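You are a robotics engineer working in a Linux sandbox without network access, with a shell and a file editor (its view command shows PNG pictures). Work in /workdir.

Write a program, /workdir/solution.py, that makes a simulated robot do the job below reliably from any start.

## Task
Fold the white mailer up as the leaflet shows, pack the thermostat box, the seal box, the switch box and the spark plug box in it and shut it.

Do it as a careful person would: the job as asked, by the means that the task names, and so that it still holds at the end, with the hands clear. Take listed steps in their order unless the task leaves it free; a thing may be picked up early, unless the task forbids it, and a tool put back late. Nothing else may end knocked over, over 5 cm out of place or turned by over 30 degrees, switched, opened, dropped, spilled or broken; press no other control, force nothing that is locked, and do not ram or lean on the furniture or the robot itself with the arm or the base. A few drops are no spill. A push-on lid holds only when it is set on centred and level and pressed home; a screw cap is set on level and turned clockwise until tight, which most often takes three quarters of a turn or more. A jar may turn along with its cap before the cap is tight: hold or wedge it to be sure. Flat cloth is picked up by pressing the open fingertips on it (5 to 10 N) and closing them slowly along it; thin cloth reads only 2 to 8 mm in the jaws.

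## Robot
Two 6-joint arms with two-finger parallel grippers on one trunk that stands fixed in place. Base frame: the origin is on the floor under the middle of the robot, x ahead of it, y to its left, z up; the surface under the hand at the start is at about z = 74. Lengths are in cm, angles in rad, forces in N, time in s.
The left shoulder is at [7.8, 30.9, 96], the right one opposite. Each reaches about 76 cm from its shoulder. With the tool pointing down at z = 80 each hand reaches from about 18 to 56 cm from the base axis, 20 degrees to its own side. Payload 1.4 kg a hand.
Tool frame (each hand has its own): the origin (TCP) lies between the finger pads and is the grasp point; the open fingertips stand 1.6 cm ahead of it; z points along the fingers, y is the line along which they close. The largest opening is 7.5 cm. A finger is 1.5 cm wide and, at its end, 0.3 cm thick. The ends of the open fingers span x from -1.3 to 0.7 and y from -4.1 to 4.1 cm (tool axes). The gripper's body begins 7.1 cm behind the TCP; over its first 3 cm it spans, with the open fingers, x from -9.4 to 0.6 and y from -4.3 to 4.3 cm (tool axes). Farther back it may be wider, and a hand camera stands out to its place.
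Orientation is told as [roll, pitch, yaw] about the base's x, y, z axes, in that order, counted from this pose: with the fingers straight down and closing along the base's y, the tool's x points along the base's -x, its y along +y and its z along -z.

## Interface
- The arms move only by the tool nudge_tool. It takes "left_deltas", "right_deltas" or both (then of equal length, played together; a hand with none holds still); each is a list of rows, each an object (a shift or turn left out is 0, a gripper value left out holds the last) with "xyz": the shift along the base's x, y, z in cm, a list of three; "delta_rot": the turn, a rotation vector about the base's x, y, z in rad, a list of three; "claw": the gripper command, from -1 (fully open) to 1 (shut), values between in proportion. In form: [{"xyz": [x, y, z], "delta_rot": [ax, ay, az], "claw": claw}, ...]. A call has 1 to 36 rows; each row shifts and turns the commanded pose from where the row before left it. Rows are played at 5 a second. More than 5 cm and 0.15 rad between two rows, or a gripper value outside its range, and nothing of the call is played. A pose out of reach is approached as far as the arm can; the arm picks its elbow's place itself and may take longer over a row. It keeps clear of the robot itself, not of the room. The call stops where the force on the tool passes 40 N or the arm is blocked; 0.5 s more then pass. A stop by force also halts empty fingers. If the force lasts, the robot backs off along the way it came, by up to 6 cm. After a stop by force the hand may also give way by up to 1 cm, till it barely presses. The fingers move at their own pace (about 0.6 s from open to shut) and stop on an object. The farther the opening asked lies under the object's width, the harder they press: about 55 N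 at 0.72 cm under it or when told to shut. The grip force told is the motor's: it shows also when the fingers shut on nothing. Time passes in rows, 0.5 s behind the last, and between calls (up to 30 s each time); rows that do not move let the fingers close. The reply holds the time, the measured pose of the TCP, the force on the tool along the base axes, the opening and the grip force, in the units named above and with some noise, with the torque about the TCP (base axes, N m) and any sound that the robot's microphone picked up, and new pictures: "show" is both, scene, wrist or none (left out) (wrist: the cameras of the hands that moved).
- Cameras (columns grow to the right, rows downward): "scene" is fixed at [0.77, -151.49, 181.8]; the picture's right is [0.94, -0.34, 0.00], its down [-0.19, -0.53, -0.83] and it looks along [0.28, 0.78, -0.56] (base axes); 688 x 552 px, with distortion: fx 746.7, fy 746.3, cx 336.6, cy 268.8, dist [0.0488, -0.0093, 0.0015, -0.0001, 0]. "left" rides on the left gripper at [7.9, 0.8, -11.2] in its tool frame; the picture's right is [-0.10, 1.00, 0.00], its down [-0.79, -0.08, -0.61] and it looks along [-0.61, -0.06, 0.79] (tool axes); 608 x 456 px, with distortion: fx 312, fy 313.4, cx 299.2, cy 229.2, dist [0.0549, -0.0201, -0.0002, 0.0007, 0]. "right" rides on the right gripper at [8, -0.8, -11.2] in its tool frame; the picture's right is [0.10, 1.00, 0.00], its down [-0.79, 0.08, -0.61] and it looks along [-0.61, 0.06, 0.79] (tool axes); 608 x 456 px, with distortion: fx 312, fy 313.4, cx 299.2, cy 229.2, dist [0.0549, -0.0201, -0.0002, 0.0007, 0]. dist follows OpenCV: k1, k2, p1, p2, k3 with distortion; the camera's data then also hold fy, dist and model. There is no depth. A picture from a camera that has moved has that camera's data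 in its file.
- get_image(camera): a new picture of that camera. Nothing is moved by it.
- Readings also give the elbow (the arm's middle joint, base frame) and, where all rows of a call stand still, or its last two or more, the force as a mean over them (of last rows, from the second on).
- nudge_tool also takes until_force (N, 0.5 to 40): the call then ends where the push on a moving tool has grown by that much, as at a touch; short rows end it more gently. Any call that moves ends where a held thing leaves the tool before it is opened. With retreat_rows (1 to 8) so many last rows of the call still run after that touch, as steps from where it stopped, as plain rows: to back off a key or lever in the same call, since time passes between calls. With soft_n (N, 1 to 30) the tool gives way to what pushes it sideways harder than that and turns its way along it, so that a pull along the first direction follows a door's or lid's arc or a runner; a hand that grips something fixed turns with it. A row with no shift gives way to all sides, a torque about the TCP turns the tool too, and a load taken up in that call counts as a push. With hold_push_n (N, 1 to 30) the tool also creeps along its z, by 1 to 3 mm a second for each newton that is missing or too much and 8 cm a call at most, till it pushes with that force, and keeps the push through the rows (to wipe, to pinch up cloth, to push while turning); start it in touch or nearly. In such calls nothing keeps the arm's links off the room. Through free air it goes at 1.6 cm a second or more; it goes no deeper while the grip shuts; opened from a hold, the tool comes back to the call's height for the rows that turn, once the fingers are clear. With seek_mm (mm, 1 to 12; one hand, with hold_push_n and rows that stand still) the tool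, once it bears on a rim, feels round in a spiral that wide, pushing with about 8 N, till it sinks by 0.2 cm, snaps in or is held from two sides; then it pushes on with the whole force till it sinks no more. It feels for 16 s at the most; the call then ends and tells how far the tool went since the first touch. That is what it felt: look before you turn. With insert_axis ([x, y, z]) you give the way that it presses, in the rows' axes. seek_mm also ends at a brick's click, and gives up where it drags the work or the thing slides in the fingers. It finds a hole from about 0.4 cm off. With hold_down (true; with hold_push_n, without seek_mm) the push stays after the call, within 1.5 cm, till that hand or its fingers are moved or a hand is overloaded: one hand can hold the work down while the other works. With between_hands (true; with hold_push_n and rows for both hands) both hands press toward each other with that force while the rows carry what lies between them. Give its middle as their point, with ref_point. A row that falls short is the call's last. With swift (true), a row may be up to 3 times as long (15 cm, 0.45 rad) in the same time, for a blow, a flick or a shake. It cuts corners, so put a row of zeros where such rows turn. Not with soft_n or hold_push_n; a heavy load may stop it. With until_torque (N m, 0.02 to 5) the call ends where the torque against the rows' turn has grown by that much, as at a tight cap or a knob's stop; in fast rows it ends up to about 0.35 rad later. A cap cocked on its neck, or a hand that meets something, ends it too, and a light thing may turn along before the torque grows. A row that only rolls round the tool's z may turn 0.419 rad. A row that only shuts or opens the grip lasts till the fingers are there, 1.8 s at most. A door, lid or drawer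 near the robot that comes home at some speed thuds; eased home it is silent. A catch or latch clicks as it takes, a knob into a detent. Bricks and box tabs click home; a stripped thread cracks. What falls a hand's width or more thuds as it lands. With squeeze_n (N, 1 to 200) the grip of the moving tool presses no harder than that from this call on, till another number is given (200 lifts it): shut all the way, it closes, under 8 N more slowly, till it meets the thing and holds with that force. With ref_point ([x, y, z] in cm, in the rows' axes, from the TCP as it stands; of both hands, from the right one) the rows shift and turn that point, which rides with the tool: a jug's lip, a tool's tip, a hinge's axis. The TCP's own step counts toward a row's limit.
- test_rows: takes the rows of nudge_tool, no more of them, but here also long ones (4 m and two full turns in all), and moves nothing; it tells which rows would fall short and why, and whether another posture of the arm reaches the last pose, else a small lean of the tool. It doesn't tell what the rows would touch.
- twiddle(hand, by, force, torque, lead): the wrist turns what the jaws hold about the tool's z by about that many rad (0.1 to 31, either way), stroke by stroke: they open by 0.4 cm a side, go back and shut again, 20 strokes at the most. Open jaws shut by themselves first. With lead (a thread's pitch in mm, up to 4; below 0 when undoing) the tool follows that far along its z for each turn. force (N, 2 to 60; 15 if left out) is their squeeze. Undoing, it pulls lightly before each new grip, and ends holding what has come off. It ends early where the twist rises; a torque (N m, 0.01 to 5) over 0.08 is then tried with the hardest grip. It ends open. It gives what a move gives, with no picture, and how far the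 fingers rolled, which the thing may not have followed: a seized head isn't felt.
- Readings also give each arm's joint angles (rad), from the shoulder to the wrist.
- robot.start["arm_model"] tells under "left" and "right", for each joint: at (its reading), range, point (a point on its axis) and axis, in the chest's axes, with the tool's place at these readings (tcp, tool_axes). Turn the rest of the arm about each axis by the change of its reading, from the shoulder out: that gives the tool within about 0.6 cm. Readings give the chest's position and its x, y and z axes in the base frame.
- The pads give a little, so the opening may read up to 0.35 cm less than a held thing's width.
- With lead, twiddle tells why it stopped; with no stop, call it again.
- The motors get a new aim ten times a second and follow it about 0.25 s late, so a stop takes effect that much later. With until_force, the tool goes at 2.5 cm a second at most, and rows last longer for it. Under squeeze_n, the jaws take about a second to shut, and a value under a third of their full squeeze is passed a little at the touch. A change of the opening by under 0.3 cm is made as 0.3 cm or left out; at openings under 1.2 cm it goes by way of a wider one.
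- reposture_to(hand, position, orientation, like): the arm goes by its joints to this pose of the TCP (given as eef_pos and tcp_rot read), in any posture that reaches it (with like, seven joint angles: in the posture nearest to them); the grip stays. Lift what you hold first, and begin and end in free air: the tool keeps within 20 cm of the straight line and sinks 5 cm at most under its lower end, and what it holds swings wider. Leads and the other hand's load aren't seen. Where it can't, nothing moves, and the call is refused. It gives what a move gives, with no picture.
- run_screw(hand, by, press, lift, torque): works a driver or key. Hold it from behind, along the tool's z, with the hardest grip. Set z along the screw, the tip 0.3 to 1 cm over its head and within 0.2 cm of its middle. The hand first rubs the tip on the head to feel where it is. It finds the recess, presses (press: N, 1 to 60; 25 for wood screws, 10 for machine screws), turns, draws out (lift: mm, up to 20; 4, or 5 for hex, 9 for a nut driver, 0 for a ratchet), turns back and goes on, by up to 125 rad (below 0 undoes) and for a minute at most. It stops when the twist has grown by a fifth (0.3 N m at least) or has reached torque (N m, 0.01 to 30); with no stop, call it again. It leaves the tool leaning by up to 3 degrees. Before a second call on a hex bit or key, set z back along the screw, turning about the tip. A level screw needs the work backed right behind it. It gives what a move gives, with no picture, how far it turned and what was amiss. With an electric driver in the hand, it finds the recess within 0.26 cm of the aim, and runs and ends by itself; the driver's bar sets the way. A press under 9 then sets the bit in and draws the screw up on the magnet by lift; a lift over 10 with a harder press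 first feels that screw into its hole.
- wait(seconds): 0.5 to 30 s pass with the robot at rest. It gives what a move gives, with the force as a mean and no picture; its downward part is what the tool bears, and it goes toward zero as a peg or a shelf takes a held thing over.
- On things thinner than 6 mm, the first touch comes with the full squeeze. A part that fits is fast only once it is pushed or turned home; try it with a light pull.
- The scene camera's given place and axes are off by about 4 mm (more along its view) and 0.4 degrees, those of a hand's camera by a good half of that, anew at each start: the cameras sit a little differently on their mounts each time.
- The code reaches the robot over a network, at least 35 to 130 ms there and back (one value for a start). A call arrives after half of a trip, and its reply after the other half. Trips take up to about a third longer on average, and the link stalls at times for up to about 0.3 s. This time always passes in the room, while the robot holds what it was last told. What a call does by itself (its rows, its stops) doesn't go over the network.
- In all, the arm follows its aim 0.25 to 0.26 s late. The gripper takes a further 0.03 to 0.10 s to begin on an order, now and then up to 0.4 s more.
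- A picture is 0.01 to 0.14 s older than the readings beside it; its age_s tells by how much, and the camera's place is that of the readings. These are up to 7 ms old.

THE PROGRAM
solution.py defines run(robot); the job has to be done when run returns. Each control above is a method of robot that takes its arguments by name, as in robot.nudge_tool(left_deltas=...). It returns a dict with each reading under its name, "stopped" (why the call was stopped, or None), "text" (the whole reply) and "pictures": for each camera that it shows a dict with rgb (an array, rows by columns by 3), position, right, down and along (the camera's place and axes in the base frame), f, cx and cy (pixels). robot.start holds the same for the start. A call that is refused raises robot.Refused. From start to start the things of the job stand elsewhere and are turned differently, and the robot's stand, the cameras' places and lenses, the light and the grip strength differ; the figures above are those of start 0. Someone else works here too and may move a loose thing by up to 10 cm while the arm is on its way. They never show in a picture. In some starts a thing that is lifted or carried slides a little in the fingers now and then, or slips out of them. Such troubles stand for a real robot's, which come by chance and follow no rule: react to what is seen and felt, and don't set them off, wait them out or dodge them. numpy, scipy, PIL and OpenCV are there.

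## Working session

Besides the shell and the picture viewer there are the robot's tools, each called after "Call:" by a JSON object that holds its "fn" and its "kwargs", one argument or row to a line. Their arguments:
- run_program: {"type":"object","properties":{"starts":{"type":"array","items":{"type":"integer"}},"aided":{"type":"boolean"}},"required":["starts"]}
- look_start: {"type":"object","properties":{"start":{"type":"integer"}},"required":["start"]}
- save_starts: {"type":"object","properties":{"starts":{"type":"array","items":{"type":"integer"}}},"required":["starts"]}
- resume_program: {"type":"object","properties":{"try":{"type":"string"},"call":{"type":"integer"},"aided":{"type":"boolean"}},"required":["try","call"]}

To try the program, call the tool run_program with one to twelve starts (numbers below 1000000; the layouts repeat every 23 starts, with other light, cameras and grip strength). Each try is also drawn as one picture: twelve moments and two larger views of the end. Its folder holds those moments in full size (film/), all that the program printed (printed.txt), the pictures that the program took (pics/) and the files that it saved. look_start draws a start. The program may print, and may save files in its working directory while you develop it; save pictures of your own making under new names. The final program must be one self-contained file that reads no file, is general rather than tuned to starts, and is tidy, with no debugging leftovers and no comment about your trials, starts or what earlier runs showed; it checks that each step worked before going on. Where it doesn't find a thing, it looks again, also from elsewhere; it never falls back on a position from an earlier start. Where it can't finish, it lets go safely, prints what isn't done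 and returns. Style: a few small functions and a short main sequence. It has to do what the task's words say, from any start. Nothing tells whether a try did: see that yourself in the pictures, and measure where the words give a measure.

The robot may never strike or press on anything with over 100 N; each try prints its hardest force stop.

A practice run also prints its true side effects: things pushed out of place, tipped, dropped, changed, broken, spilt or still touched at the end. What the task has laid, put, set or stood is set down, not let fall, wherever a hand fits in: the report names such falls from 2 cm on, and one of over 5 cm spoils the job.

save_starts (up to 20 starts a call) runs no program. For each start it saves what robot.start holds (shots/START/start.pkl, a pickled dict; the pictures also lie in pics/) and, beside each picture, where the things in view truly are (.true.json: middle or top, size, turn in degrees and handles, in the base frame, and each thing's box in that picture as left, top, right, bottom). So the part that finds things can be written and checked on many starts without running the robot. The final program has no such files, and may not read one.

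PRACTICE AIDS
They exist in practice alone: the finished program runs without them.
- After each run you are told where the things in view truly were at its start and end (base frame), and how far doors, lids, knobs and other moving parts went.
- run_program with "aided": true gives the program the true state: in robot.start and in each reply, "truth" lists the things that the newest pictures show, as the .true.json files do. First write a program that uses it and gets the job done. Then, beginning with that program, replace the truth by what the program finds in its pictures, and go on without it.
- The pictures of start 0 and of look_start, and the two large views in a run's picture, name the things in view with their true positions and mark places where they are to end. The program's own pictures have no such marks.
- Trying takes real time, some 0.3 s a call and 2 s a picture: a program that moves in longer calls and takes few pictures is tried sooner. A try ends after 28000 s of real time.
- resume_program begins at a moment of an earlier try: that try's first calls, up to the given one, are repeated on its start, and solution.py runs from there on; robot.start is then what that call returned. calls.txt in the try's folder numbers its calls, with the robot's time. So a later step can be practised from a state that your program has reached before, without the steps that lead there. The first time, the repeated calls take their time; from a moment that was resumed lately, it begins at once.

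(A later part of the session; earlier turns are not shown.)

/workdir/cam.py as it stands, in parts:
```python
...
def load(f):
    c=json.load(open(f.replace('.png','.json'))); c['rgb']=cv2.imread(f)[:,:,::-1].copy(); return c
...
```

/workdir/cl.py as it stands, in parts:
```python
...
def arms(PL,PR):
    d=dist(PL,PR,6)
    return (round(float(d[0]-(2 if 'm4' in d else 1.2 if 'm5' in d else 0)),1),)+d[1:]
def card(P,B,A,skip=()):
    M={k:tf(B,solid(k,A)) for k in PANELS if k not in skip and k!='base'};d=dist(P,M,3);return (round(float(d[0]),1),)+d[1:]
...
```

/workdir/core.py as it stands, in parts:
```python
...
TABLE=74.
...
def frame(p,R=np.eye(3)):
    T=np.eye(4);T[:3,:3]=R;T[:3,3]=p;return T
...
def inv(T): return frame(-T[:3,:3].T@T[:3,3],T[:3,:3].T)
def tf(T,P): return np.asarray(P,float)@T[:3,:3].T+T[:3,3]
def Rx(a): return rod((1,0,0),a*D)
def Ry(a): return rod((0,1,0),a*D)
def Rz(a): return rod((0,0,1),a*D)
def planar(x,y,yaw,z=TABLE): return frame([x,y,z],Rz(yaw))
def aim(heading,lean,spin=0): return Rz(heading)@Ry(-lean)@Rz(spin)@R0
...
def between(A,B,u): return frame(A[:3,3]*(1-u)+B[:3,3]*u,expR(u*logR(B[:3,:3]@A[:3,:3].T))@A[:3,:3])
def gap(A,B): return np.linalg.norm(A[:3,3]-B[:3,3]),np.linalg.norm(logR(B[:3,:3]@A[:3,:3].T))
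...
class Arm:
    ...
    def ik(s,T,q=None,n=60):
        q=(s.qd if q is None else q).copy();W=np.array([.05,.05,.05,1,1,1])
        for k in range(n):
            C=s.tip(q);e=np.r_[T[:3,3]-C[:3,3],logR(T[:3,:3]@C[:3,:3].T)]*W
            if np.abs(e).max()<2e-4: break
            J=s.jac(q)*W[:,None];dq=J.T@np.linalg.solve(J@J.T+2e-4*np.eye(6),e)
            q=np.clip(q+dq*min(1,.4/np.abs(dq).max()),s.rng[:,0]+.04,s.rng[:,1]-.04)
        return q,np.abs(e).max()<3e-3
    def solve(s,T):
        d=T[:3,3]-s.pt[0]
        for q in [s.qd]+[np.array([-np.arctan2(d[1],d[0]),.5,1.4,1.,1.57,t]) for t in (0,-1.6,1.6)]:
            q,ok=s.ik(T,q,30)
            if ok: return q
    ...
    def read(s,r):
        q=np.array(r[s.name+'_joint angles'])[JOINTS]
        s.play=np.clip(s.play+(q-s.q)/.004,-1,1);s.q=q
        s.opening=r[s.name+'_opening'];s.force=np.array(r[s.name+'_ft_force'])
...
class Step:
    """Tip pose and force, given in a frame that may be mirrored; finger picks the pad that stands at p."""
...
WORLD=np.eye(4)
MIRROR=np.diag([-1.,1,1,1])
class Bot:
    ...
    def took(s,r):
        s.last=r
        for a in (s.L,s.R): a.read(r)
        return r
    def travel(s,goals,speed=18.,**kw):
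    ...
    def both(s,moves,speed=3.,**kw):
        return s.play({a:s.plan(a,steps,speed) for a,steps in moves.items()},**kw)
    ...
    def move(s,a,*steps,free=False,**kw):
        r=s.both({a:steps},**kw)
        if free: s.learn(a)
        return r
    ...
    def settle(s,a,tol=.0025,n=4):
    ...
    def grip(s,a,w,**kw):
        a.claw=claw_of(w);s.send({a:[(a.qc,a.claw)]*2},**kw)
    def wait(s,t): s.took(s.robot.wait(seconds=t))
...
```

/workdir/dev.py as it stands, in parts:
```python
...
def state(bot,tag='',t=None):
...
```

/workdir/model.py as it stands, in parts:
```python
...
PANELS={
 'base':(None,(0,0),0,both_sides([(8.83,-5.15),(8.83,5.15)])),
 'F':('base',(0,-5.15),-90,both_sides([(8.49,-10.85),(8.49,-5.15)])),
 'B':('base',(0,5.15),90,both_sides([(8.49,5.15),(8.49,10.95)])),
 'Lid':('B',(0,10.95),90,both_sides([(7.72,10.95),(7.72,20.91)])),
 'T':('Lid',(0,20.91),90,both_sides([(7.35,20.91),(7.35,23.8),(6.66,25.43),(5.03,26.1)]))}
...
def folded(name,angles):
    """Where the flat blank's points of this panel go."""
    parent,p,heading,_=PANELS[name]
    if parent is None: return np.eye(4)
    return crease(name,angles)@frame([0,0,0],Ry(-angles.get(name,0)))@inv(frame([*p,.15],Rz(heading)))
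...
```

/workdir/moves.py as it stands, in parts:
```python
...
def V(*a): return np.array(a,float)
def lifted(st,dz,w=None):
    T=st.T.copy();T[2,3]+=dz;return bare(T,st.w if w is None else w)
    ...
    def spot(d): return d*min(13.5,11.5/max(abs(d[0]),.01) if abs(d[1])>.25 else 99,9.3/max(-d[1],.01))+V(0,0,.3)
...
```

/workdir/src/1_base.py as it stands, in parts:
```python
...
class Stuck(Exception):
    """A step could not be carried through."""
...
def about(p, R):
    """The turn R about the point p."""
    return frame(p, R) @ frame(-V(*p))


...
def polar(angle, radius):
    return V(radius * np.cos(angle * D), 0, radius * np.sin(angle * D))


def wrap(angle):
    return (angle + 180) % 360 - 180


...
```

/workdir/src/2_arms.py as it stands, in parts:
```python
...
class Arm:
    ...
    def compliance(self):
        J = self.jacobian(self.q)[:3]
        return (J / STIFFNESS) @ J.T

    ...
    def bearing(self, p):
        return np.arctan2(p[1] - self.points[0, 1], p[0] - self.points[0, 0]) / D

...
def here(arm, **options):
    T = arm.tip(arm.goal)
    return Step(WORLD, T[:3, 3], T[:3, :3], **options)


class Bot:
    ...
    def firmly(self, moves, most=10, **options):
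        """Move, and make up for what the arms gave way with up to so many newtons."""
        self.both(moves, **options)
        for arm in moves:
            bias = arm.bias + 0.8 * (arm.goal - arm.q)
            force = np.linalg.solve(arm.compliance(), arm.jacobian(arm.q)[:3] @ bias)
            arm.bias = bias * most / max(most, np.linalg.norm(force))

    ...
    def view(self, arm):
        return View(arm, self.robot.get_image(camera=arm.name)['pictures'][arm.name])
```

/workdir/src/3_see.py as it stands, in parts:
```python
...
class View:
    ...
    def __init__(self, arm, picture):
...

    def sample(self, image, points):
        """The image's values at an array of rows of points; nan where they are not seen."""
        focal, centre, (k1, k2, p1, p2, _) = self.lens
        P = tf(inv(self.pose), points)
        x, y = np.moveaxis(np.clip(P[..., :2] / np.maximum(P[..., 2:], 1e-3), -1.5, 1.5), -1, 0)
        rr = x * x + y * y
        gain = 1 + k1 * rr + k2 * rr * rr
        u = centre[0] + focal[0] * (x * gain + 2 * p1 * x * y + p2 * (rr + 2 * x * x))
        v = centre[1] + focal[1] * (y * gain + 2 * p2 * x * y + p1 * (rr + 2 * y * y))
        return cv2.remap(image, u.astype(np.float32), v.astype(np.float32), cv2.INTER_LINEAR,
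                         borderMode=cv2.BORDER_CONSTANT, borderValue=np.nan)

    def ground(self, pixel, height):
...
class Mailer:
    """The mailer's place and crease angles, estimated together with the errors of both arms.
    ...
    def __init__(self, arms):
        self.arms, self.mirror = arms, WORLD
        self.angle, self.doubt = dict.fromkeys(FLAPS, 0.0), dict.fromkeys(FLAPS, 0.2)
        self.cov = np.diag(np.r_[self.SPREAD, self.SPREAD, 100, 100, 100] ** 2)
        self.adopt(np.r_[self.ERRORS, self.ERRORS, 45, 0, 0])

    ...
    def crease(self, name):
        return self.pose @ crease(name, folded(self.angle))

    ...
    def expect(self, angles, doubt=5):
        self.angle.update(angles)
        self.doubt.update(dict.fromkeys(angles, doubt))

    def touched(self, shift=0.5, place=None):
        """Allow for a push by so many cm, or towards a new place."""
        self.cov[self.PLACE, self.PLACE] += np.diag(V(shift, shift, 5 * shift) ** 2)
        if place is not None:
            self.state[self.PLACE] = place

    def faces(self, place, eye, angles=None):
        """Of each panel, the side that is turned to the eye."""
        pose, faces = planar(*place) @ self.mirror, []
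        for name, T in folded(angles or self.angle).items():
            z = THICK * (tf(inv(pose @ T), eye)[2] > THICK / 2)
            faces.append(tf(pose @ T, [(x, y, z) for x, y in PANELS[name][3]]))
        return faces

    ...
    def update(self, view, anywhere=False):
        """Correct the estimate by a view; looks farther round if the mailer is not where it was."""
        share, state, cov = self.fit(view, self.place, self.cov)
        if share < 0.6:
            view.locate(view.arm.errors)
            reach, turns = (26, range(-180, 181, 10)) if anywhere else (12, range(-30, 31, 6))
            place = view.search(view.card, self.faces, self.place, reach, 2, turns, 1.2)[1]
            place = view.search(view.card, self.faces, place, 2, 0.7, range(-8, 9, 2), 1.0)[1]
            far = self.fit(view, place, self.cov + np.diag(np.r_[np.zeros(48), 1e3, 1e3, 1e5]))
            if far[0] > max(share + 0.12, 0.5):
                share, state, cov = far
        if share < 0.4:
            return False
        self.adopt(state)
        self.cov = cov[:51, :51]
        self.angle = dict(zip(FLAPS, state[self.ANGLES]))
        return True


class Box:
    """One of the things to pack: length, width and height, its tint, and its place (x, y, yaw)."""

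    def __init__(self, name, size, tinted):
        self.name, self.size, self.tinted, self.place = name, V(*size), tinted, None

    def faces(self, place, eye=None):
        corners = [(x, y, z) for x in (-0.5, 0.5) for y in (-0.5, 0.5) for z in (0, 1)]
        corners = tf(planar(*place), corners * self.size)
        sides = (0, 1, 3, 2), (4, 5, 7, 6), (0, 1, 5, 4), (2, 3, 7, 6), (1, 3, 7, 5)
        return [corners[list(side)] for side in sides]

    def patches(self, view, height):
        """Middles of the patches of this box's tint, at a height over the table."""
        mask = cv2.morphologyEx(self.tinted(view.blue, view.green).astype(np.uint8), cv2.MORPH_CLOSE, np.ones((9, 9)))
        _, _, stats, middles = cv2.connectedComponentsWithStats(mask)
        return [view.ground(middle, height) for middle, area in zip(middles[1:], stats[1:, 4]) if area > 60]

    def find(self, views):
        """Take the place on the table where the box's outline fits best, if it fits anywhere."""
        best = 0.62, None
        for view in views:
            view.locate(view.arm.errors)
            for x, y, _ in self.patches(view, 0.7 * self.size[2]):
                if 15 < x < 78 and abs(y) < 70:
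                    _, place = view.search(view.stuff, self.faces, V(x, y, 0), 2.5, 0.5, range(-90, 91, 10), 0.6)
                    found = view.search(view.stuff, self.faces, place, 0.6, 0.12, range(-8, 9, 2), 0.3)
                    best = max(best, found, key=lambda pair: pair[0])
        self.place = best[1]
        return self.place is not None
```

```bash
cd /workdir; cat > src/4_room.py <<'EOF'
# ---------------------------------------------------------------- finding things and making room

HOME = (33, -22, 26), aim(40, 0)
LOOKOUTS = [HOME, ((30, -16, 30), aim(10, 0)), ((42, -28, 26), aim(80, 0))]
SIDE_VIEWS = [((28, -36, 24), aim(-5, 0)), ((38, -22, 24), aim(-35, 0))]
CALIBRATION = [((33, -14, 20), aim(30, 0)), ((42, -16, 18), aim(100, 0)), ((40, -25, 14), aim(90, 45)),
               ((38, -14, 12), aim(90, 55, -90)), ((38, -8, 16), aim(90, 0, -90) @ Rx(25)),
               ((32, -5, 17), aim(0, 30)), ((34, -6, 20), aim(-30, 0))]
WORK_ZONES = [(18, 63, -8, 8), (18, 56, -18, 32), (27, 48, -43, 47)]  # x and y ranges, the lid towards +y
TRAY = V(40.5, 0, -90)


def lookout(arm, pose=HOME):
    return Step(arm.own, *pose, w=0)


def go_home(bot, *arms):
    bot.travel({arm: lookout(arm) for arm in arms or bot.arms})


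def rise(bot, arms, height):
    """Take the load off and lift the fingertips straight up to a height."""
    starts = {arm: here(arm) for arm in arms}
    bot.both({arm: [step, lifted(step, max(0, TABLE + height - step.T[2, 3]))]
              for arm, step in starts.items()}, speed=11, rest=0)


def look(bot, mailer, *flaps):
    """See where the mailer is, and how these flaps stand; from elsewhere too, if need be."""
    for pose in LOOKOUTS:
        bot.travel({arm: lookout(arm, pose) for arm in bot.arms})
        views = [bot.view(arm) for arm in bot.arms]
        if mailer.see(views, flaps, anywhere=pose is not HOME):
            return views
    raise Stuck('the mailer is not to be seen')


def approach(bot, mailer, arm, hover):
    """Go to the pose that hover gives, and again if the mailer is then seen elsewhere."""
    for _ in range(3):
        step = hover()
        bot.travel({arm: step})
        mailer.touched(0.1)
        mailer.update(bot.view(arm))
        if gap(step.T, hover().T)[0] < 1.5:
            return


def survey(bot, mailer):
    """See the flat blank from many poses, which calibrates the arms."""
    look(bot, mailer)
    for arm in bot.arms:
        for pose in CALIBRATION:
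            bot.travel({arm: lookout(arm, pose)})
            mailer.update(bot.view(arm))
        go_home(bot, arm)


def scan(bot, arms, poses):
    views = []
    for pose in poses:
        bot.travel({arm: lookout(arm, pose) for arm in arms})
        views += [bot.view(arm) for arm in arms]
    return views


def find(bot, boxes):
    """Find these boxes on the table; returns the views that it took."""
    views = scan(bot, bot.arms, SIDE_VIEWS)
    if not all([box.find(views) for box in boxes]):
        views += scan(bot, bot.arms, LOOKOUTS)
        for box in boxes:
            if not box.find(views):
                raise Stuck(f'the {box.name} is not to be seen')
    return views


def nearest_arm(bot, box):
    return bot.left if box.place[1] > 0 else bot.right


def box_grip(place, R, z=0.8, **options):
    return Step(planar(*place), V(0, 0, z), R, **options)


def reaches(arm, place, R):
    return all(arm.solve(box_grip(place, R, z).T) is not None for z in (0.8, 10))


def grasps(arm, place, leans, spins=(0,)):
    """Tool axes, in the frame of a box at this place, with which the arm can take it."""
    outward = np.cos((place[2] - arm.bearing(place)) * D) > 0
    for lean in leans:
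        for heading in (0, 180) if outward else (180, 0):
            yield from (R for R in (aim(heading, lean, spin) for spin in spins) if reaches(arm, place, R))


def pick(bot, arm, box, leans, spins=(0,)):
    """Take a box across its width and lift it a little; returns the tool axes in its frame."""
    for _ in range(3):
        R = next(grasps(arm, box.place, leans, spins), None)
        if R is None:
            raise Stuck(f'the {box.name} is out of reach')
        hover = box_grip(box.place, R, 9, w=OPEN)
        bot.travel({arm: hover})
        if not box.find([bot.view(arm)]):
            raise Stuck(f'the {box.name} is not where it was')
        same_way = np.cos((box.place[2] - box.heading(hover, R)) * D) > 0
        R = R if same_way else Rz(180) @ R
        if np.all(V(*gap(hover.T, box_grip(box.place, R, 9).T)) < (2.5, 0.25)):
            break
    width = min(OPEN, box.size[1] + 2.6)
    bot.move(arm, box_grip(box.place, R, 5, w=width), box_grip(box.place, R), speed=7, free=True)
    bot.grip(arm, 0, squeeze=10)
    if abs(arm.opening - box.size[1]) > 0.6:
        raise Stuck(f'the {box.name} is not in the fingers')
    bot.carrying = True
    rise(bot, [arm], 4.3)
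    return R


def release(bot, arm, gap=1.1):
    bot.carrying = False
    bot.grip(arm, min(OPEN, arm.opening + gap))


def work_place(mailer):
    """The flat blank is worked on with the lid to that side which is nearer."""
    side = np.sign(np.cos(mailer.place[2] * D))
    return V(39.5, 3 * side, mailer.place[2] + wrap(90 - 90 * side - mailer.place[2]))


def on_the_way(mailer, point, margin):
    """Whether the blank passes within margin of a point as it is slid to its place."""
    for share in np.linspace(0, 1, 12):
        place = mailer.place + share * (work_place(mailer) - mailer.place)
        x, y, _ = tf(inv(planar(*place)), [*point[:2], TABLE])
        if any(cv2.pointPolygonTest(np.float32(outline), (x, y), True) > -margin
               for *_, outline in PANELS.values()):
            return True
    return False


def in_work_zone(mailer, point, margin):
    x, y = point[0], point[1] * np.sign(work_place(mailer)[1])
    return any(x0 - margin < x < x1 + margin and y0 - margin < y < y1 + margin for x0, x1, y0, y1 in WORK_ZONES)


def clear_radius(views, point):
    """How far round a point the table is seen to be bare."""
    radii = np.arange(0, 12.0, 0.5)
    rings = np.array([[[point[0] + r * np.cos(t), point[1] + r * np.sin(t), TABLE]
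                       for t in np.arange(48) * np.pi / 24] for r in radii])
    bare = np.any([view.sample(view.stuff, rings) < 0.5 for view in views], 0)
    return radii[np.argmax(np.r_[bare.mean(1)[:-1] < 0.97, True])]


def park(bot, mailer, box, views):
    """Set a box down on a bare spot out of the way, with its length towards the arm."""
    arm, spots = nearest_arm(bot, box), []
    for x in range(26, 64, 2):
        for y in range(-54, -14, 2):
            p = tf(arm.own, [x, y, 0])
            room = clear_radius(views, p) - box.radius
            if room > 1.5 and not on_the_way(mailer, p, box.radius + 1.5):
                cost = 20 * in_work_zone(mailer, p, box.radius) - min(room, 5) + x / 20
                spots.append((cost, V(p[0], p[1], arm.bearing(p))))
    R = pick(bot, arm, box, (0, 15, 25, 35, 45), (0, 180))
    for _, place in sorted(spots, key=lambda spot: spot[0]):
        turns = [place + V(0, 0, turn) for turn in (0, 180)] if reaches(arm, place, aim(0, box.lean)) else []
        place = next((turned for turned in turns if reaches(arm, turned, R)), None)
        if place is not None:
            break
    else:
        raise Stuck(f'there is no room for the {box.name}')
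    bot.travel({arm: box_grip(place, R, 4.3)}, speed=14)
    bot.move(arm, box_grip(place, R, 0.75), speed=5)
    release(bot, arm, 2.6)
    rise(bot, [arm], 12)
    box.place = place


def make_room(bot, mailer, boxes, hinders):
    """Park the boxes that hinder, until none does."""
    for _ in range(8):
        views = find(bot, boxes)
        box = next(filter(hinders, boxes), None)
        if box is None:
            return
        park(bot, mailer, box, views)
    raise Stuck('the boxes are in the way')


def drag(bot, mailer, place):
    """Slide the flat blank under the shut fingertips of both hands."""
    start, end = planar(*mailer.place), planar(*place)
    across = between(start, end, 0.5)[1, :3]
    spots = {arm: way * min(12.5, 9.3 / max(-way[1], 0.01)) + V(0, 0, THICK)
             for arm, way in zip(bot.arms, (across, -across))}

    def at(arm, share, z=0, press=0, pull=0):
        p, ahead = (tf(between(start, end, s), spots[arm]) for s in (share, share + 0.01))
        lean = np.clip((np.linalg.norm((p - arm.points[0])[:2]) - 36) * 1.3, 5, 42)
        push = pull * (ahead - p) / np.linalg.norm(ahead - p) - V(0, 0, press)
        return Step(WORLD, p + V(0, 0, z), aim(arm.bearing(p), lean, -arm.bearing(p)), push, w=0)

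    bot.travel({arm: at(arm, 0, 7) for arm in spots})
    mailer.see([bot.view(arm) for arm in spots])
    if np.linalg.norm(start[:2, 3] - mailer.place[:2]) < 2:
        bot.both({arm: [at(arm, 0, 1), at(arm, 0), at(arm, 0, 0, 14)]
                  + [at(arm, share, 0, 14, 5.7) for share in np.linspace(0, 1, 10)]
                  + [at(arm, 1), at(arm, 1, 8)] for arm in spots}, speed=7, rest=0)
        mailer.touched(4, mailer.place + 0.85 * (place - mailer.place))


def position(bot, mailer, boxes):
    """Bring the blank to where both hands reach all of its flaps, with the boxes out of their way."""
    def on_path(box):
        return on_the_way(mailer, box.place, box.radius + 1)

    def awkward(box):
        return (in_work_zone(mailer, box.place, box.radius - 1)
                or next(grasps(nearest_arm(bot, box), box.place, [box.lean]), None) is None)

    make_room(bot, mailer, boxes, on_path)
    for _ in range(7):
        look(bot, mailer)
        change = work_place(mailer) - mailer.place
        if np.all(np.abs(change) < (1.5, 2, 7)):
            make_room(bot, mailer, boxes, awkward)
            mailer.face(V(1, 0, 0))
            return
        drag(bot, mailer, mailer.place + change * min(1.15, 55 / (abs(change[2]) + 1)))
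    raise Stuck('the blank does not slide to its place')
EOF
cat > src/5_fold.py <<'EOF'
# ---------------------------------------------------------------- folding the walls

def arms_of(bot, direction):
    """The arm on the side to which a direction points, and the other one."""
    return bot.arms if direction[1] > 0 else bot.arms[::-1]


def peel(bot, mailer, flap):
    """Raise a flat flap's edge: one pad presses behind the crease, the other draws the edge to it."""
    arm = arms_of(bot, mailer.pose[:3, 1])[0]
    y, way, length, inside = (-5.15, 1, 5.7, 1.05) if flap == 'front' else (20.91, -1, 5.19, 1.3)

    def at(slope, width, z=0, press=0, **options):
        C = mailer.pose @ frame([-1.5, y, 0], Rz(90 * way))
        R = Ry(slope - 2.3) @ aim(0, 0, -90 * way)
        return Step(C, V(inside, 0, THICK + z), R, V(0, 0, -press), width, way, **options)

    lift = [V(inside, 0, 0) + polar(angle, length) for angle in np.linspace(5, 45, 9)]
    lift = [(np.arctan2(z, x) / D, np.hypot(x, z)) for x, _, z in lift]
    for _ in range(4):
        approach(bot, mailer, arm, lambda: at(0, OPEN, 7))
        bot.move(arm, at(0, OPEN, 2.5), at(0, OPEN, 1.5), speed=6, free=True)
        bot.settle(arm)
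        bot.move(arm, at(0, OPEN), at(0, OPEN, 0, 21, rows=3, twist=(0, -20, 0)), speed=2)
        bot.move(arm, at(0, inside + length, 0, 21, twist=(0, -20, 0), ask=0), rest=4, squeeze_n=12)
        bot.move(arm, *[at(*pose, 0, 21, twist=(0, 30, 0), ask=length - 1.2) for pose in lift], speed=8, rest=0)
        held, slope = arm.opening > length - 0.8, lift[-1][0]
        bot.wait(2 if held else 0.5)
        bot.move(arm, at(slope, OPEN, 0, 21), at(slope, OPEN), at(slope, OPEN, 5), speed=8, rest=0, squeeze_n=200)
        mailer.touched(0.7)
        mailer.expect({flap: 18 if held else 6}, 6)
        if held:
            return
    raise Stuck(f'the edge of the {flap} flap does not come up')


def sweep(bot, arm, C, tool, radius, start, end, load, most):
    """Push a flap round its crease C and hold it there; the push grows while the fingertip lags."""
    goal, at, arm.load = start, start, load
    for _ in range(16):
        last, goal = goal, min(end, max(goal, at + 28))
        bot.move(arm, *[Step(C, polar(t, radius) - polar(t + 90, 0.45), tool(t),
                             along=polar(t + 90 - (last - at) / 2, 1 / radius))
                        for t in np.linspace(last, goal, 4)[1:]], speed=8, rest=0)
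        x, _, z = tf(inv(C), arm.tip(arm.q)[:3, 3])
        at = wrap(np.arctan2(z, x) / D - 90) + 90 + np.arctan2(0.45, radius) / D
        if at > end - 2.5:
            break
        normal = C[:3, :3] @ polar(at + 90, 1)
        stiffness = radius ** 2 / (normal @ arm.compliance() @ normal)
        arm.load = np.clip(arm.load + 0.7 * (goal - at) * D * stiffness, 0, most)
    bot.wait(3)


def slide_under(bot, mailer, arm, name, shift, R, edge):
    """Bring the shut fingertips along the table under a raised edge; returns the crease's frame."""
    def C():
        return mailer.crease(name) @ frame([0, shift, 0])

    approach(bot, mailer, arm, lambda: Step(C(), V(edge + 3.2, 0, 7), R, w=0))
    bot.move(arm, Step(C(), V(edge + 1.7, 0, 1), R), Step(C(), V(edge + 1.2, 0, 0.35), R), speed=8, free=True)
    bot.move(arm, Step(C(), V(edge - 1.1, 0, 0.35), R))
    return C()


def fold_back(bot, mailer):
    """Lift the lid by its tuck flap, reach under it and fold the back wall."""
    arm, holder = arms_of(bot, mailer.pose[:3, 1])
    flat = mailer.angle['back'] < 35
    for flap in ('front', 'tuck'):
        if flat and mailer.angle[flap] < 11:
            peel(bot, mailer, flap)

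    def hold(z, push=(0, 0, 0)):
        return Step(mailer.pose, V(0, -2.8, THICK + z), aim(80, 54, -90), push, w=0, rows=3)

    def tool(t):
        return aim(193, np.interp(t, (90, 150), (58, 42)), 90)

    go_home(bot, arm)
    approach(bot, mailer, holder, lambda: hold(7))
    bot.move(holder, hold(1), hold(0), hold(0, (0, 4, -21)), speed=5)
    C = mailer.crease('back')
    if flat:
        C = slide_under(bot, mailer, arm, 'back', 0, tool(0), 20.9)
        path = [*zip(np.linspace(5, 92, 12), np.linspace(19.8, 18.4, 12)), (75, 19), (55, 19.5), (35, 18)]
        bot.move(arm, *[Step(C, polar(*point), tool(0)) for point in path], speed=12, rest=0)
    else:
        bot.travel({arm: Step(C, V(24, 0, 7), tool(0), w=0)})
    bot.move(arm, Step(C, polar(12, 12), tool(0)), Step(C, V(4.7, 0, 0.8), tool(0)), speed=12)
    sweep(bot, arm, C, tool, 4.6, 30, 163, 14, 80)
    bot.move(arm, *[Step(C, polar(t, 5), tool(t)) for t in (150, 130, 110, 90, 65)],
             Step(C, V(14, 0, 3), tool(0)), Step(C, V(22, 0, 14), tool(0)), speed=9, rest=0)
    rise(bot, [holder], 10)
    mailer.touched()
    mailer.expect({'back': 90, 'lid': 0, 'tuck': 15, '+back ear': -28, '-back ear': -28}, 8)
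    mailer.expect({'+wing': 0, '-wing': 0}, 3)
    look(bot, mailer, 'back')
    return mailer.angle['back'] > 78


def fold_front(bot, mailer):
    holder, arm = arms_of(bot, mailer.pose[:3, 1])
    if mailer.angle['front'] < 11:
        peel(bot, mailer, 'front')

    def hold(x, y, z, push=(0, 0, 0)):
        return Step(mailer.pose, V(x, y, z), aim(-5, 25, 5), push, w=0, rows=3)

    def tool(t):
        return aim(168, np.interp(t, (60, 150), (60, 55)), -90)

    approach(bot, mailer, holder, lambda: hold(-4, -2, 26))
    bot.move(holder, hold(-2.5, 0, 7), hold(-1, 1.3, 1.3), speed=12, free=True)
    bot.move(holder, hold(-1, 1.3, THICK), hold(-1, 1.3, THICK, (0, -3, -16)))
    C = slide_under(bot, mailer, arm, 'front', 1.5, tool(0), 5.7)
    sweep(bot, arm, C, tool, 4.6, 15, 150, 12, 80)
    bot.move(arm, *[Step(C, polar(t, 5), tool(t)) for t in (130, 110, 90, 65)],
             Step(C, V(9, 0, 12), tool(0)), speed=8, rest=0)
    bot.move(holder, here(holder), hold(-2.5, 0, 7), hold(-4, -2, 26), speed=12, rest=0)
    mailer.touched()
    mailer.expect({'front': 85, '+front ear': -8, '-front ear': -8}, 8)
    look(bot, mailer, 'front')
    return mailer.angle['front'] > 70


def front_grip(pose, z=0, **options):
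    return Step(pose, V(-4, -5.15, 3.1 + z), aim(0, 28), **options)


def wall_grip(pose, y=-1, z=2.2, **options):
    return Step(pose, V(8.49, y, z), Rx(30) @ aim(180, 0, -90), **options)


def take_front(bot, mailer, arm):
    """Grip the front wall, turn the tray's front to the robot and press it on the table."""
    def wall():
        return mailer.pose @ frame([0, -4.5 * np.cos(mailer.angle['front'] * D), 0])

    approach(bot, mailer, arm, lambda: front_grip(wall(), 20, w=4))
    bot.move(arm, front_grip(wall(), 5), speed=12, free=True)
    bot.move(arm, front_grip(wall()), speed=6)
    bot.grip(arm, 0, squeeze=40)
    if not 0.1 < arm.opening < 0.6:
        raise Stuck('the front wall is not in the fingers')
    start, end = planar(*mailer.place), planar(*TRAY)
    poses = [between(start, end, share) @ mailer.mirror for share in np.linspace(0, 1, 7)]
    bot.move(arm, *[front_grip(pose, 0.3) for pose in poses], speed=12)
    bot.move(arm, front_grip(poses[-1]), front_grip(poses[-1], push=(0, 0, -16), rows=3), speed=5)
    mailer.touched(1, TRAY)
    mailer.expect({'front': 90}, 2)


def leave_front(bot, mailer, arm):
    bot.move(arm, here(arm), rest=0)
    bot.grip(arm, 3)
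    bot.move(arm, front_grip(mailer.pose @ frame([-2, 0, 0]), 5),
             front_grip(mailer.pose @ frame([-10, -2, 0]), 12), speed=12, rest=0)


def take_wall(bot, mailer, arm):
    """Grip the finished wall on the -x side and press it on the table."""
    def side():
        return mailer.pose @ MIRROR

    approach(bot, mailer, arm, lambda: wall_grip(side() @ frame([5, 0, 0]), -4, 12, w=3.4))
    bot.move(arm, wall_grip(side(), -2, 7.5), wall_grip(side()), speed=8, free=True)
    bot.grip(arm, 0, squeeze=40)
    if not 0.6 < arm.opening < 1.3:
        raise Stuck('the side wall is not in the fingers')
    bot.move(arm, wall_grip(side(), push=(0, 0, -15), rows=3))
    mailer.touched(0.4)


def leave_wall(bot, pose, arm):
    bot.move(arm, here(arm), rest=0)
    bot.grip(arm, 2.6)
    bot.move(arm, wall_grip(pose, -2.5, 8), wall_grip(pose @ frame([5, 0, 0]), -5, 13), speed=10, rest=0)


def fold_in(bot, mailer, arm, flap, y, axes, start, end):
    """Fold an ear or a wing in from the +x side; axes gives the tool's in the mailer's frame."""
    def C():
        return mailer.crease(flap) @ frame([0, y, 0])

    def tool(t):
        return C()[:3, :3].T @ mailer.pose[:3, :3] @ axes(np.clip(t / 90, 0, 1))

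    approach(bot, mailer, arm, lambda: Step(C(), polar(start, 4.1) + V(7, 0, 0), tool(0), w=0))
    bot.move(arm, Step(C(), polar(start, 4.1), tool(0)), speed=8, free=True)
    sweep(bot, arm, C(), tool, 3.7, start, end, 3, 25)
    bot.move(arm, *[Step(C(), polar(t, 3.8), tool(t)) for t in (125, 100, 70)],
             Step(C(), V(9, 0, 4.5), tool(70)), speed=9, rest=0)
    mailer.expect({flap: 87}, 6)


def fold_ears(bot, mailer, arm):
    for flap, y, axes in (('+front ear', -8.2, lambda share: aim(180, 55)),
                          ('+back ear', 8.2, lambda share: aim(168 - 30 * share, 55, 14 - 10 * share))):
        if mailer.angle[flap] < 65:
            fold_in(bot, mailer, arm, flap, y, axes, min(mailer.angle[flap], -5) - 22, 152)
    path = [Step(mailer.pose, V(x, 0, z), aim(180, 55), w=4) for x, z in ((14, 5), (11.5, 2.8), (7.6, 2.8), (12, 3.5))]
    bot.move(arm, *path, speed=9, rest=0)


def roll(bot, mailer, arm, holder, tip):
    """Roll the +x side flap over the ears; the holder tips the tray to let a finger under it."""
    def C():
        return mailer.crease('+outer') @ frame([0, -1, 0])

    def tool(lean, tilt):
        return Rx(tilt) @ aim(180, lean, -90)

    def at(p, lean, width, push=(0, 0, 0), tilt=30):
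        return Step(C(), p, tool(lean, tilt), push, w=width, finger=1)

    low = tool(58, 12)
    approach(bot, mailer, arm, lambda: Step(C(), V(17, 0, 7), low, w=0))
    rest, tipped = here(holder), mailer.pose @ tip @ inv(mailer.pose) @ here(holder).T
    pressing = here(holder, push=(0, 0, -17), rows=3)
    bot.move(holder, rest, Step(WORLD, tipped[:3, 3], tipped[:3, :3]), speed=6)
    bot.move(arm, Step(C(), V(15, 0, 1.2), low), Step(C(), V(10.6, 0, 0.8), low), speed=7, free=True)
    bot.both({holder: [rest, pressing], arm: [Step(C(), V(10.6, 0, 2.5), low)]}, speed=5)
    bot.move(arm, *[at(polar(t, 10.4 - 2.5 * u) - polar(t + 90, 0.4), 58 - 28 * u, 3.4 * u * u, polar(t + 90, 1), 12 + 18 * u)
                    for u, t in zip(np.linspace(0, 1, 6), np.linspace(25, 92, 6))], speed=10, rest=0)
    bot.move(arm, *[at(V(0, 0, 5.81) + polar(t, 2.1) - polar(t + 90, 0.35), 43 - t / 7, 3.3, polar(t + 90, 3.5))
                    for t in (110, 130, 150, 170, 185, 195)], speed=4, rest=0)
    bot.move(arm, at(V(-2.6, 0, 4), 10, 3.3, (1, 0, -3)), at(V(-2.8, 0, 2.4), 3, 3.3, (1, 0, -1)),
             at(V(-3, 0, 1.1), 0, 3.3), speed=4, rest=0)
    bot.move(arm, at(V(-2.3, 0, 1.1), 0, 2.5), at(V(-0.8, 0, 1.1), 0, 0.8), speed=2, rest=0, squeeze_n=35)
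    bot.grip(arm, 0, squeeze=35)


def seat(bot, mailer, arm):
    """Press the rolled wall down in a light grip until its tabs click."""
    for _ in range(3):
        bot.grip(arm, 1.5)
        bot.move(arm, wall_grip(mailer.pose, z=2.6), rest=0)
        bot.grip(arm, 0, squeeze=8)
        bot.wait(0.5)
        bot.move(arm, wall_grip(mailer.pose, push=(0, 0, -14), rows=4))
        bot.move(arm, wall_grip(mailer.pose, z=1.8), rest=0)
        if 'click' in bot.heard:
            return True
    return False


def fold_side(bot, mailer):
    """Ears in and wall rolled on the +x side, holding the front wall or the finished side."""
    first = mailer.angle['-outer'] < 70
    holder, arm = arms_of(bot, -(planar(*TRAY) @ mailer.mirror)[:3, 0])
    (take_front if first else take_wall)(bot, mailer, holder)
    mailer.update(bot.view(arm))
    fold_ears(bot, mailer, arm)
    bot.heard = ''
    roll(bot, mailer, arm, holder, about((-8.8, 5.15, 0), Rx(-5) @ Ry(-5)) if first else
         about((-8.8, 0, 0), Ry(-7.5)) @ frame([0, 0, 0.3]))
    seated = seat(bot, mailer, arm)
    leave_wall(bot, mailer.pose, arm)
    if first:
        leave_front(bot, mailer, holder)
    else:
        leave_wall(bot, mailer.pose @ MIRROR, holder)
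    mailer.touched()
    mailer.expect({'+outer': 90, '+top': 83, '+inner': 97, '+front ear': 90, '+back ear': 90, 'back': 89}, 2)
    look(bot, mailer, '+outer')
    return seated and mailer.angle['+outer'] > 80
EOF
cat > src/6_pack.py <<'EOF'
# ---------------------------------------------------------------- packing and shutting

def work_from(mailer, arm):
    """Let the tray's +x side be this arm's."""
    mailer.face(-arm.own[:3, 1])


def pack(bot, mailer, box):
    """Set a box down at its spot in the tray, on this arm's side."""
    find(bot, [box])
    arm = nearest_arm(bot, box)
    go_home(bot, bot.other(arm))
    work_from(mailer, arm)
    entry, x, y, z = box.spot

    def at(*p):
        return Step(mailer.pose, V(*p), Rx(17) @ aim(180, box.lean) if box.lean < 30 else aim(90, box.lean))

    pick(bot, arm, box, [box.lean])
    rise(bot, [arm], 9.5)
    approach(bot, mailer, arm, lambda: at(entry + 9, -4, 9.5))
    bot.move(arm, at(entry, -2, 9.5), at(entry, y - 0.5, 8), at(entry, y, z + 1.6), speed=10, free=True)
    bot.settle(arm)
    bot.move(arm, at(x, y, z + 1.4), at(x, y, z + 0.75 + 0.3 * (box.lean < 30)), speed=4)
    release(bot, arm)
    bot.move(arm, at(x, y - 1.5, 9), at(x + 6, -6, 12), speed=12, rest=0)
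    mailer.touched(0.2)
    views = look(bot, mailer)
    inside = [tf(inv(mailer.pose), p) for view in views for p in box.patches(view, z + box.size[2])]
    return any(abs(x) < 8 and abs(y) < 5 for x, y, _ in inside) and not box.find(views)


def tuck_grip(mailer, out=1.6, tuck=None, lid=None, **options):
    """The fingers on both faces of the tuck flap, so far out from its crease."""
    angles = mailer.angle | {name: angle for name, angle in (('tuck', tuck), ('lid', lid)) if angle is not None}
    slope = angles['back'] - 90 + angles['lid'] + angles['tuck']
    return Step(mailer.pose, tf(folded(angles)['tuck'], (2.5, 20.91 + out, 0.15)), Rx(slope) @ aim(180, 28), **options)


def take_tuck(bot, mailer, arm):
    work_from(mailer, arm)
    approach(bot, mailer, arm, lambda: tuck_grip(mailer, 9, w=5))
    bot.move(arm, tuck_grip(mailer), speed=7, free=True)
    bot.grip(arm, 0, squeeze=40)
    if not 0.1 < arm.opening < 0.6:
        raise Stuck('the tuck flap is not in the fingers')
    bot.move(arm, tuck_grip(mailer, push=(0, 0, -10), rows=3))
    mailer.touched(0.3)


def leave_tuck(bot, mailer, arm):
    work_from(mailer, arm)
    bot.move(arm, here(arm), rest=0)
    bot.grip(arm, 4)
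    bot.move(arm, tuck_grip(mailer, 9), speed=12, rest=0)


def fold_wing(bot, mailer, arm):
    holder = bot.other(arm)
    take_tuck(bot, mailer, holder)
    work_from(mailer, arm)
    fold_in(bot, mailer, arm, '+wing', 16, lambda share: aim(168 - 38 * share, 62, 14 - 10 * share), -22, 162)
    leave_tuck(bot, mailer, holder)
    work_from(mailer, arm)
    look(bot, mailer, '+wing')
    return mailer.angle['+wing'] > 78


def backstop(mailer, y=5.9, x=0, z=3):
    """The shut fingertips of the arm on the -x side behind the back wall."""
    return Step(mailer.pose @ MIRROR, V(x, y, z), aim(195, 55, -90), w=0)


def brace(bot, mailer, arm):
    bot.travel({arm: backstop(mailer, 6.8, 16, 8)})
    bot.move(arm, backstop(mailer, 6.8, 9), backstop(mailer, 6.8, 1), backstop(mailer), speed=10, free=True)


def unbrace(bot, mailer, arm):
    bot.move(arm, backstop(mailer, 6.8, 2), backstop(mailer, 6.8, 11, 8), speed=10, rest=0)


def fold_tuck(bot, mailer, arm):
    take_tuck(bot, mailer, arm)
    brace(bot, mailer, bot.other(arm))
    bot.move(arm, *[tuck_grip(mailer, tuck=t, lid=-11 * t / 94, push=(0, 0, -4), twist=(14, 0, 0))
                    for t in (30, 45, 60, 75, 85, 94)], speed=10)
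    bot.wait(2)
    mailer.expect({'tuck': 54, 'lid': 0}, 6)
    bot.move(arm, tuck_grip(mailer, tuck=75), tuck_grip(mailer), speed=12)
    leave_tuck(bot, mailer, arm)
    unbrace(bot, mailer, bot.other(arm))
    mailer.touched()
    look(bot, mailer, 'tuck')
    return mailer.angle['tuck'] > 40


def corner_grip(pose, lid, tuck, tilt, clear):
    """One fingertip on the tuck flap, the other just over the lid."""
    places = folded({'back': 90, 'lid': lid, 'tuck': tuck})
    p, across = tf(places['tuck'], (0, 24.5, 0)), Rx(tilt)[:, 1]
    span = -(tf(inv(places['lid']), p)[2] + clear) / (places['lid'][:3, 2] @ across)
    return Step(pose, p + span * across, Rx(tilt) @ aim(180, 28), Rx(lid) @ V(0, -2, 0), w=span, finger=-1)


def shut(bot, mailer, arm):
    """Bring the lid down with the tuck flap bent in, feed that behind the front wall and press."""
    other = bot.other(arm)
    work_from(mailer, arm)

    def pose():
        return mailer.pose @ frame([0, -0.4, -0.3])

    def first(z):
        return lifted(corner_grip(pose(), 0, max(mailer.angle['tuck'], 40), 0, 1.2), z)

    def pads(y, z, tilt, width, press, finger=1):
        return Step(pose(), V(0, y, z), Rx(tilt) @ aim(180, 28), V(0, 0, -press), width, finger, rows=3)

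    brace(bot, mailer, other)
    approach(bot, mailer, arm, lambda: first(7))
    bot.move(arm, first(2.8), first(1), speed=10, free=True)
    down = [corner_grip(pose(), *stage) for stage in (
        (1, 70, 0, 0.8), (4, 92, 0, 0.4), (9, 108, 3, 0.3), (22, 112, 10, 0.3), (38, 114, 17, 0.3),
        (50, 115, 22, 0.3), (58, 115, 24, 0.3))]
    feed = [pads(-4.2, 7.1, 20, 4.2, 2), pads(-4.4, 6.9, 17, 3.7, 3), pads(-5.9, 7, 8, 5.2, 3), pads(-6.5, 6, 3, 5.2, 4)]
    for step in down + feed:
        bot.firmly({arm: [step], other: [backstop(mailer, 5.8)]}, speed=5, squeeze_n=25)
    arm.bias = other.bias = np.zeros(6)
    presses = [pads(-1.3, 6.1, 3, 5.2, press, -1) for press in (8, 15, 15, 0)]
    bot.move(arm, *presses, lifted(presses[-1], 9), speed=4, squeeze_n=200)
    unbrace(bot, mailer, other)
    mailer.touched()
    mailer.expect({'lid': 90, 'tuck': 90}, 3)
    bot.wait(3)
    look(bot, mailer, 'lid', 'tuck')
    return mailer.angle['lid'] > 85 and mailer.angle['tuck'] > 75
EOF
cat > src/7_main.py <<'EOF'
# ---------------------------------------------------------------- the job

def back_off(bot):
    """Let go of whatever is held or touched and draw both hands back along their fingers."""
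    for arm in bot.arms:
        arm.bias = np.zeros(6)
        bot.move(arm, here(arm), rest=0)
        release(bot, arm, 2 if arm.opening > 0.1 else 0)
        tip = arm.tip(arm.goal)
        for back, up in ((7, 8), (4, 8), (0, 8), (0, 4)):
            away = Step(WORLD, tf(tip, [0, 0, -back]), tip[:3, :3])
            if tip[2, 3] < TABLE + 24 and arm.ik(lifted(away, up).T, arm.goal) is not None:
                bot.move(arm, away, lifted(away, up), speed=8, rest=0)
                break


def attempt(bot, mailer, step, *arguments):
    """Repeat a step until it tells that it worked."""
    trouble = 'it did not come out right'
    for _ in range(3):
        try:
            if step(bot, mailer, *arguments) is not False:
                return
        except Stuck as error:
            trouble = error
            back_off(bot)
            mailer.touched(1)
            look(bot, mailer)
    raise Stuck(trouble)


def other_side(bot, mailer):
    mailer.face(-mailer.pose[:3, 0])


def job(bot):
    thermostat, switch, seal, plug = boxes = [
        Box('thermostat box', (5.6, 5.2, 2.6), lambda blue, green: blue > 0.45, (3.4, 3.4, 0.5, 0.3)),
        Box('switch box', (5.8, 3.2, 2.6), lambda blue, green: (green < -0.14) & (blue < -0.1), (3, 3, 0.5, 0.3)),
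        Box('seal box', (6, 4, 1.8), lambda blue, green: (green > 0.13) & (blue > 0), (4.4, 4.4, 0.5, 2.9)),
        Box('spark plug box', (8.5, 2.3, 2.3), lambda blue, green: (blue < -0.25) & (green > 0.06), (2.9, 2.3, 0.5, 2.9), 20)]
    return [('find the mailer', survey), ('make room', position, boxes),
            ('fold the back wall', fold_back), ('fold the front wall', fold_front),
            ('fold the first side', fold_side), ('turn to the other side', other_side), ('fold the second side', fold_side),
            *[(f'pack the {box.name}', pack, box) for box in boxes],
            ('fold the left wing', fold_wing, bot.left), ('fold the right wing', fold_wing, bot.right),
            ('fold the tuck flap', fold_tuck, bot.left), ('shut the lid', shut, bot.left)]


def run(robot):
    bot = Bot(robot)
    mailer = Mailer(bot.arms)
    steps = job(bot)
    try:
        while steps:
            attempt(bot, mailer, *steps[0][1:])
            steps.pop(0)
    except (Stuck, robot.Refused) as error:
        print(f'Stopped: {error}. Not done:', ', '.join(step[0] for step in steps))
EOF
python3 - <<'EOF'
import re
p='/workdir/src/3_see.py';s=open(p).read()
s=s.replace('''    def sample(self, image, points):
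        """The image's values at an array of rows of points; nan where they are not seen."""
        focal''','''    def pixels(self, points):
        focal''')
s=s.replace('''        return cv2.remap(image, u.astype(np.float32), v.astype(np.float32), cv2.INTER_LINEAR,
                         borderMode=cv2.BORDER_CONSTANT, borderValue=np.nan)
''','''        return np.stack([u, v], -1).astype(np.float32)

    def sample(self, image, points):
        """The image's values at an array of rows of points; nan where they are not seen."""
        return cv2.remap(image, self.pixels(points), None, cv2.INTER_LINEAR,
                         borderMode=cv2.BORDER_CONSTANT, borderValue=np.nan)

    def cover(self, faces):
        mask = np.zeros(self.card.shape, np.uint8)
        for face in faces:
            cv2.fillConvexPoly(mask, np.rint(self.pixels(face)).astype(np.int32), 1)
        return mask > 0

    def agreement(self, faces):
        """How much more card than table these faces cover, in square cm at 40 cm."""
        table = self.cover([V([x, y, TABLE], [x + 10, y, TABLE], [x + 10, y + 20, TABLE], [x, y + 20, TABLE])
                            for x in range(20, 80, 10) for y in range(-70, 70, 20)])
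        return np.nansum(np.clip(2 * self.card[self.cover(faces) & table] - 1, -1, 1)) * (40 / self.f) ** 2
''')
s=s.replace('''        self.angle = dict(zip(FLAPS, state[self.ANGLES]))
        return True
''','''        self.angle = dict(zip(FLAPS, state[self.ANGLES]))
        return True

    def judge(self, views, flap):
        """Give up the expected angle of a flap if another one agrees clearly better with the views."""
        def score(angle):
            return sum(view.agreement(self.faces(self.place, view.eye, self.angle | {flap: angle})) for view in views)

        scores = {angle: score(angle) for angle in range(-30, 121, 10)}
        best = max(scores, key=scores.get)
        if scores[best] > score(self.angle[flap]) + 6:
            self.expect({flap: best}, 8)

    def see(self, views, flaps=(), anywhere=False):
        for flap in flaps:
            self.judge(views, flap)
        return any([self.update(view, anywhere) for view in views])
''')
s=s.replace('''    def __init__(self, name, size, tinted):
        self.name, self.size, self.tinted, self.place = name, V(*size), tinted, None
''','''    def __init__(self, name, size, tinted, spot, lean=38):
        self.name, self.size, self.tinted, self.spot, self.lean = name, V(*size), tinted, spot, lean
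        self.radius, self.place = np.hypot(*size[:2]) / 2, V(0, 0, 0)
''')
s=s.replace('''        self.place = best[1]
        return self.place is not None
''','''        if best[1] is None:
            return False
        self.place = best[1] + V(0, 0, 180 * round((self.place[2] - best[1][2]) / 180))
        return True
''')
s=s.replace("best = 0.62, None","best = 0.62, None")
open(p,'w').write(s)
p='/workdir/src/4_room.py';s=open(p).read()
s=s.replace('''        same_way = np.cos((box.place[2] - box.heading(hover, R)) * D) > 0
        R = R if same_way else Rz(180) @ R
''','')
s=s.replace("def release(bot, arm, gap=1.1):","def release(bot, arm, by=1.1):").replace("arm.opening + gap))","arm.opening + by))")
open(p,'w').write(s)
EOF
for f in core.py model.py moves.py f1.py f2.py dev.py mock.py mk vis.py shape.py; do cp $f old/v1_$f; done; sed -n 1,14p cam.py; python3 -c "
import json;d=json.load(open('shots/0/pics/000_scene.true.json'));print([ {k:v for k,v in t.items() if k!='box'} for t in d['things']][:30])" | cut -c1-2500
```

```text
import numpy as np,cv2,json
def load(f):
    c=json.load(open(f.replace('.png','.json'))); c['rgb']=cv2.imread(f)[:,:,::-1].copy(); return c
def proj(c,P):
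    d=np.asarray(P,float)-np.array(c['position'])
    z=d@np.array(c['along']);x=d@np.array(c['right'])/z;y=d@np.array(c['down'])/z
    k1,k2,p1,p2,k3=c['dist'];r2=x*x+y*y;r2c=np.minimum(r2,2.0);g=1+k1*r2c+k2*r2c**2+k3*r2c**3
    return np.stack([c['cx']+c['f']*(x*g+2*p1*x*y+p2*(r2+2*x*x)),c['cy']+c['fy']*(y*g+p1*(r2+2*y*y)+2*p2*x*y)],-1)
def ortho(c,centre,yaw,xs,ys,z,res=0.04):
    X,Y=np.meshgrid(np.arange(xs[0],xs[1],res),np.arange(ys[1],ys[0],-res))
    co,si=np.cos(yaw),np.sin(yaw)
    P=np.stack([centre[0]+co*X-si*Y,centre[1]+si*X+co*Y,np.full_like(X,z)],-1)
    uv=proj(c,P).astype(np.float32)
    return cv2.remap(c['rgb'],uv[...,0],uv[...,1],cv2.INTER_CUBIC)
[{'name': 'white mailer', 'centre': [48.7, -4.3, 74.1], 'size': [17.6, 10.3, 0.3], 'yaw': 39.0, 'tilt': 0, 'foot_top_z': [74.0, 74.3]}, {'name': 'thermostat box', 'centre': [61.3, 17.5, 75.3], 'size': [5.6, 5.2, 2.6], 'yaw': 8.0, 'tilt': 0, 'foot_top_z': [74.0, 76.6]}, {'name': 'white mailer inside', 'top': [48.4, -4.0, 74.3], 'size': [13.2, 7.6], 'yaw': 39.0}, {'name': 'seal box', 'centre': [56.7, 28.8, 74.9], 'size': [6.0, 4.0, 1.8], 'yaw': -98.0, 'tilt': 0, 'foot_top_z': [74.0, 75.8]}, {'name': 'switch box', 'centre': [51.9, -43.5, 75.3], 'size': [5.8, 3.2, 2.6], 'yaw': -19.0, 'tilt': 0, 'foot_top_z': [74.0, 76.6]}, {'name': 'spark plug box', 'centre': [41.0, -53.7, 75.1], 'size': [8.5, 2.3, 2.3], 'yaw': -59.0, 'tilt': 0, 'foot_top_z': [74.0, 76.3]}, {'name': 'white mailer left inner wall', 'centre': [34.6, -15.8, 74.1], 'handles': [[33.0, -17.1, 74.1]], 'moves': 'turns', 'axis': [-0.63, 0.77, 0.0], 'pivot': [36.8, -14.0, 74.1], 'now': -0.0, 'shut_open': [90.0, 0.0]}, {'name': 'white mailer left wall top', 'centre': [37.1, -13.8, 74.1], 'moves': 'turns', 'axis': [-0.63, 0.77, 0.0], 'pivot': [37.3, -13.6, 74.1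], 'now': -0.0, 'shut_open': [90.0, 0.0]}, {'name': 'white mailer left outer wall', 'centre': [39.6, -11.8, 74.1], 'moves': 'turns', 'axis': [-0.63, 0.77, 0.0], 'pivot': [41.8, -9.9, 74.1], 'now': -0.0, 'shut_open': [90.0, 0.0]}, {'name': 'white mailer left front ear', 'centre': [45.4, -17.2, 74.1], 'handles': [[43.8, -18.0, 74.1]], 'moves': 'turns', 'axis': [-0.63, 0.77, 0.0], 'pivot': [47.2, -16.0, 74.1], 'now': -0.0, 'shut_open': [90.0, 0.0]}, {'name': 'white mailer left back ear', 'centre': [35.4, -5.0, 74.1], 'handles': [[34.3, -6.4, 74.1]], 'moves': 'turns', 'axis': [-0.63, 0.77, 0.0], 'pivot': [37.0, -3.4, 74.1], 'now': 0.0, 'shut_open': [90.0, 0.0]}, {'name': 'white mailer left lid wing', 'centre': [31.0, 1.8, 74.1], 'handles': [[28.8, 1.4, 74.1]], 'moves': 'turns', 'axis': [-0.63, 0.77, 0.0], 'pivot': [32.7, 3.0, 74.1], 'now': 0.0, 'shut_open': [90.0, 0.0]}, {'name': 'white mailer front wall', 'centre': [53.7, -10.5, 74.1], 'moves': 'turns', 'axis': [-0.77, -0.63, 0.0], 'pivot': [51.9, -8.3, 74.1], 'now': 0.0, 'shut_open': [90.0, 0.0]}, {'name': 'white mailer back wall', 'centre': [43.6, 1.9, 74.1], 'moves': 'turns', 'axis': [0.77, 0.63, 0.0], 'pivot': [45.4, -0.3, 74.1], 'now': -0.0, 'shut_open': [90.0, 0.0]}, {'name': 'white mailer tuck flap', 'centre': [33.8, 13.8, 74.1], 'handles': [[32.7, 15.2, 74.1]], 'moves': 'turns', 'axis': [0.77, 
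```

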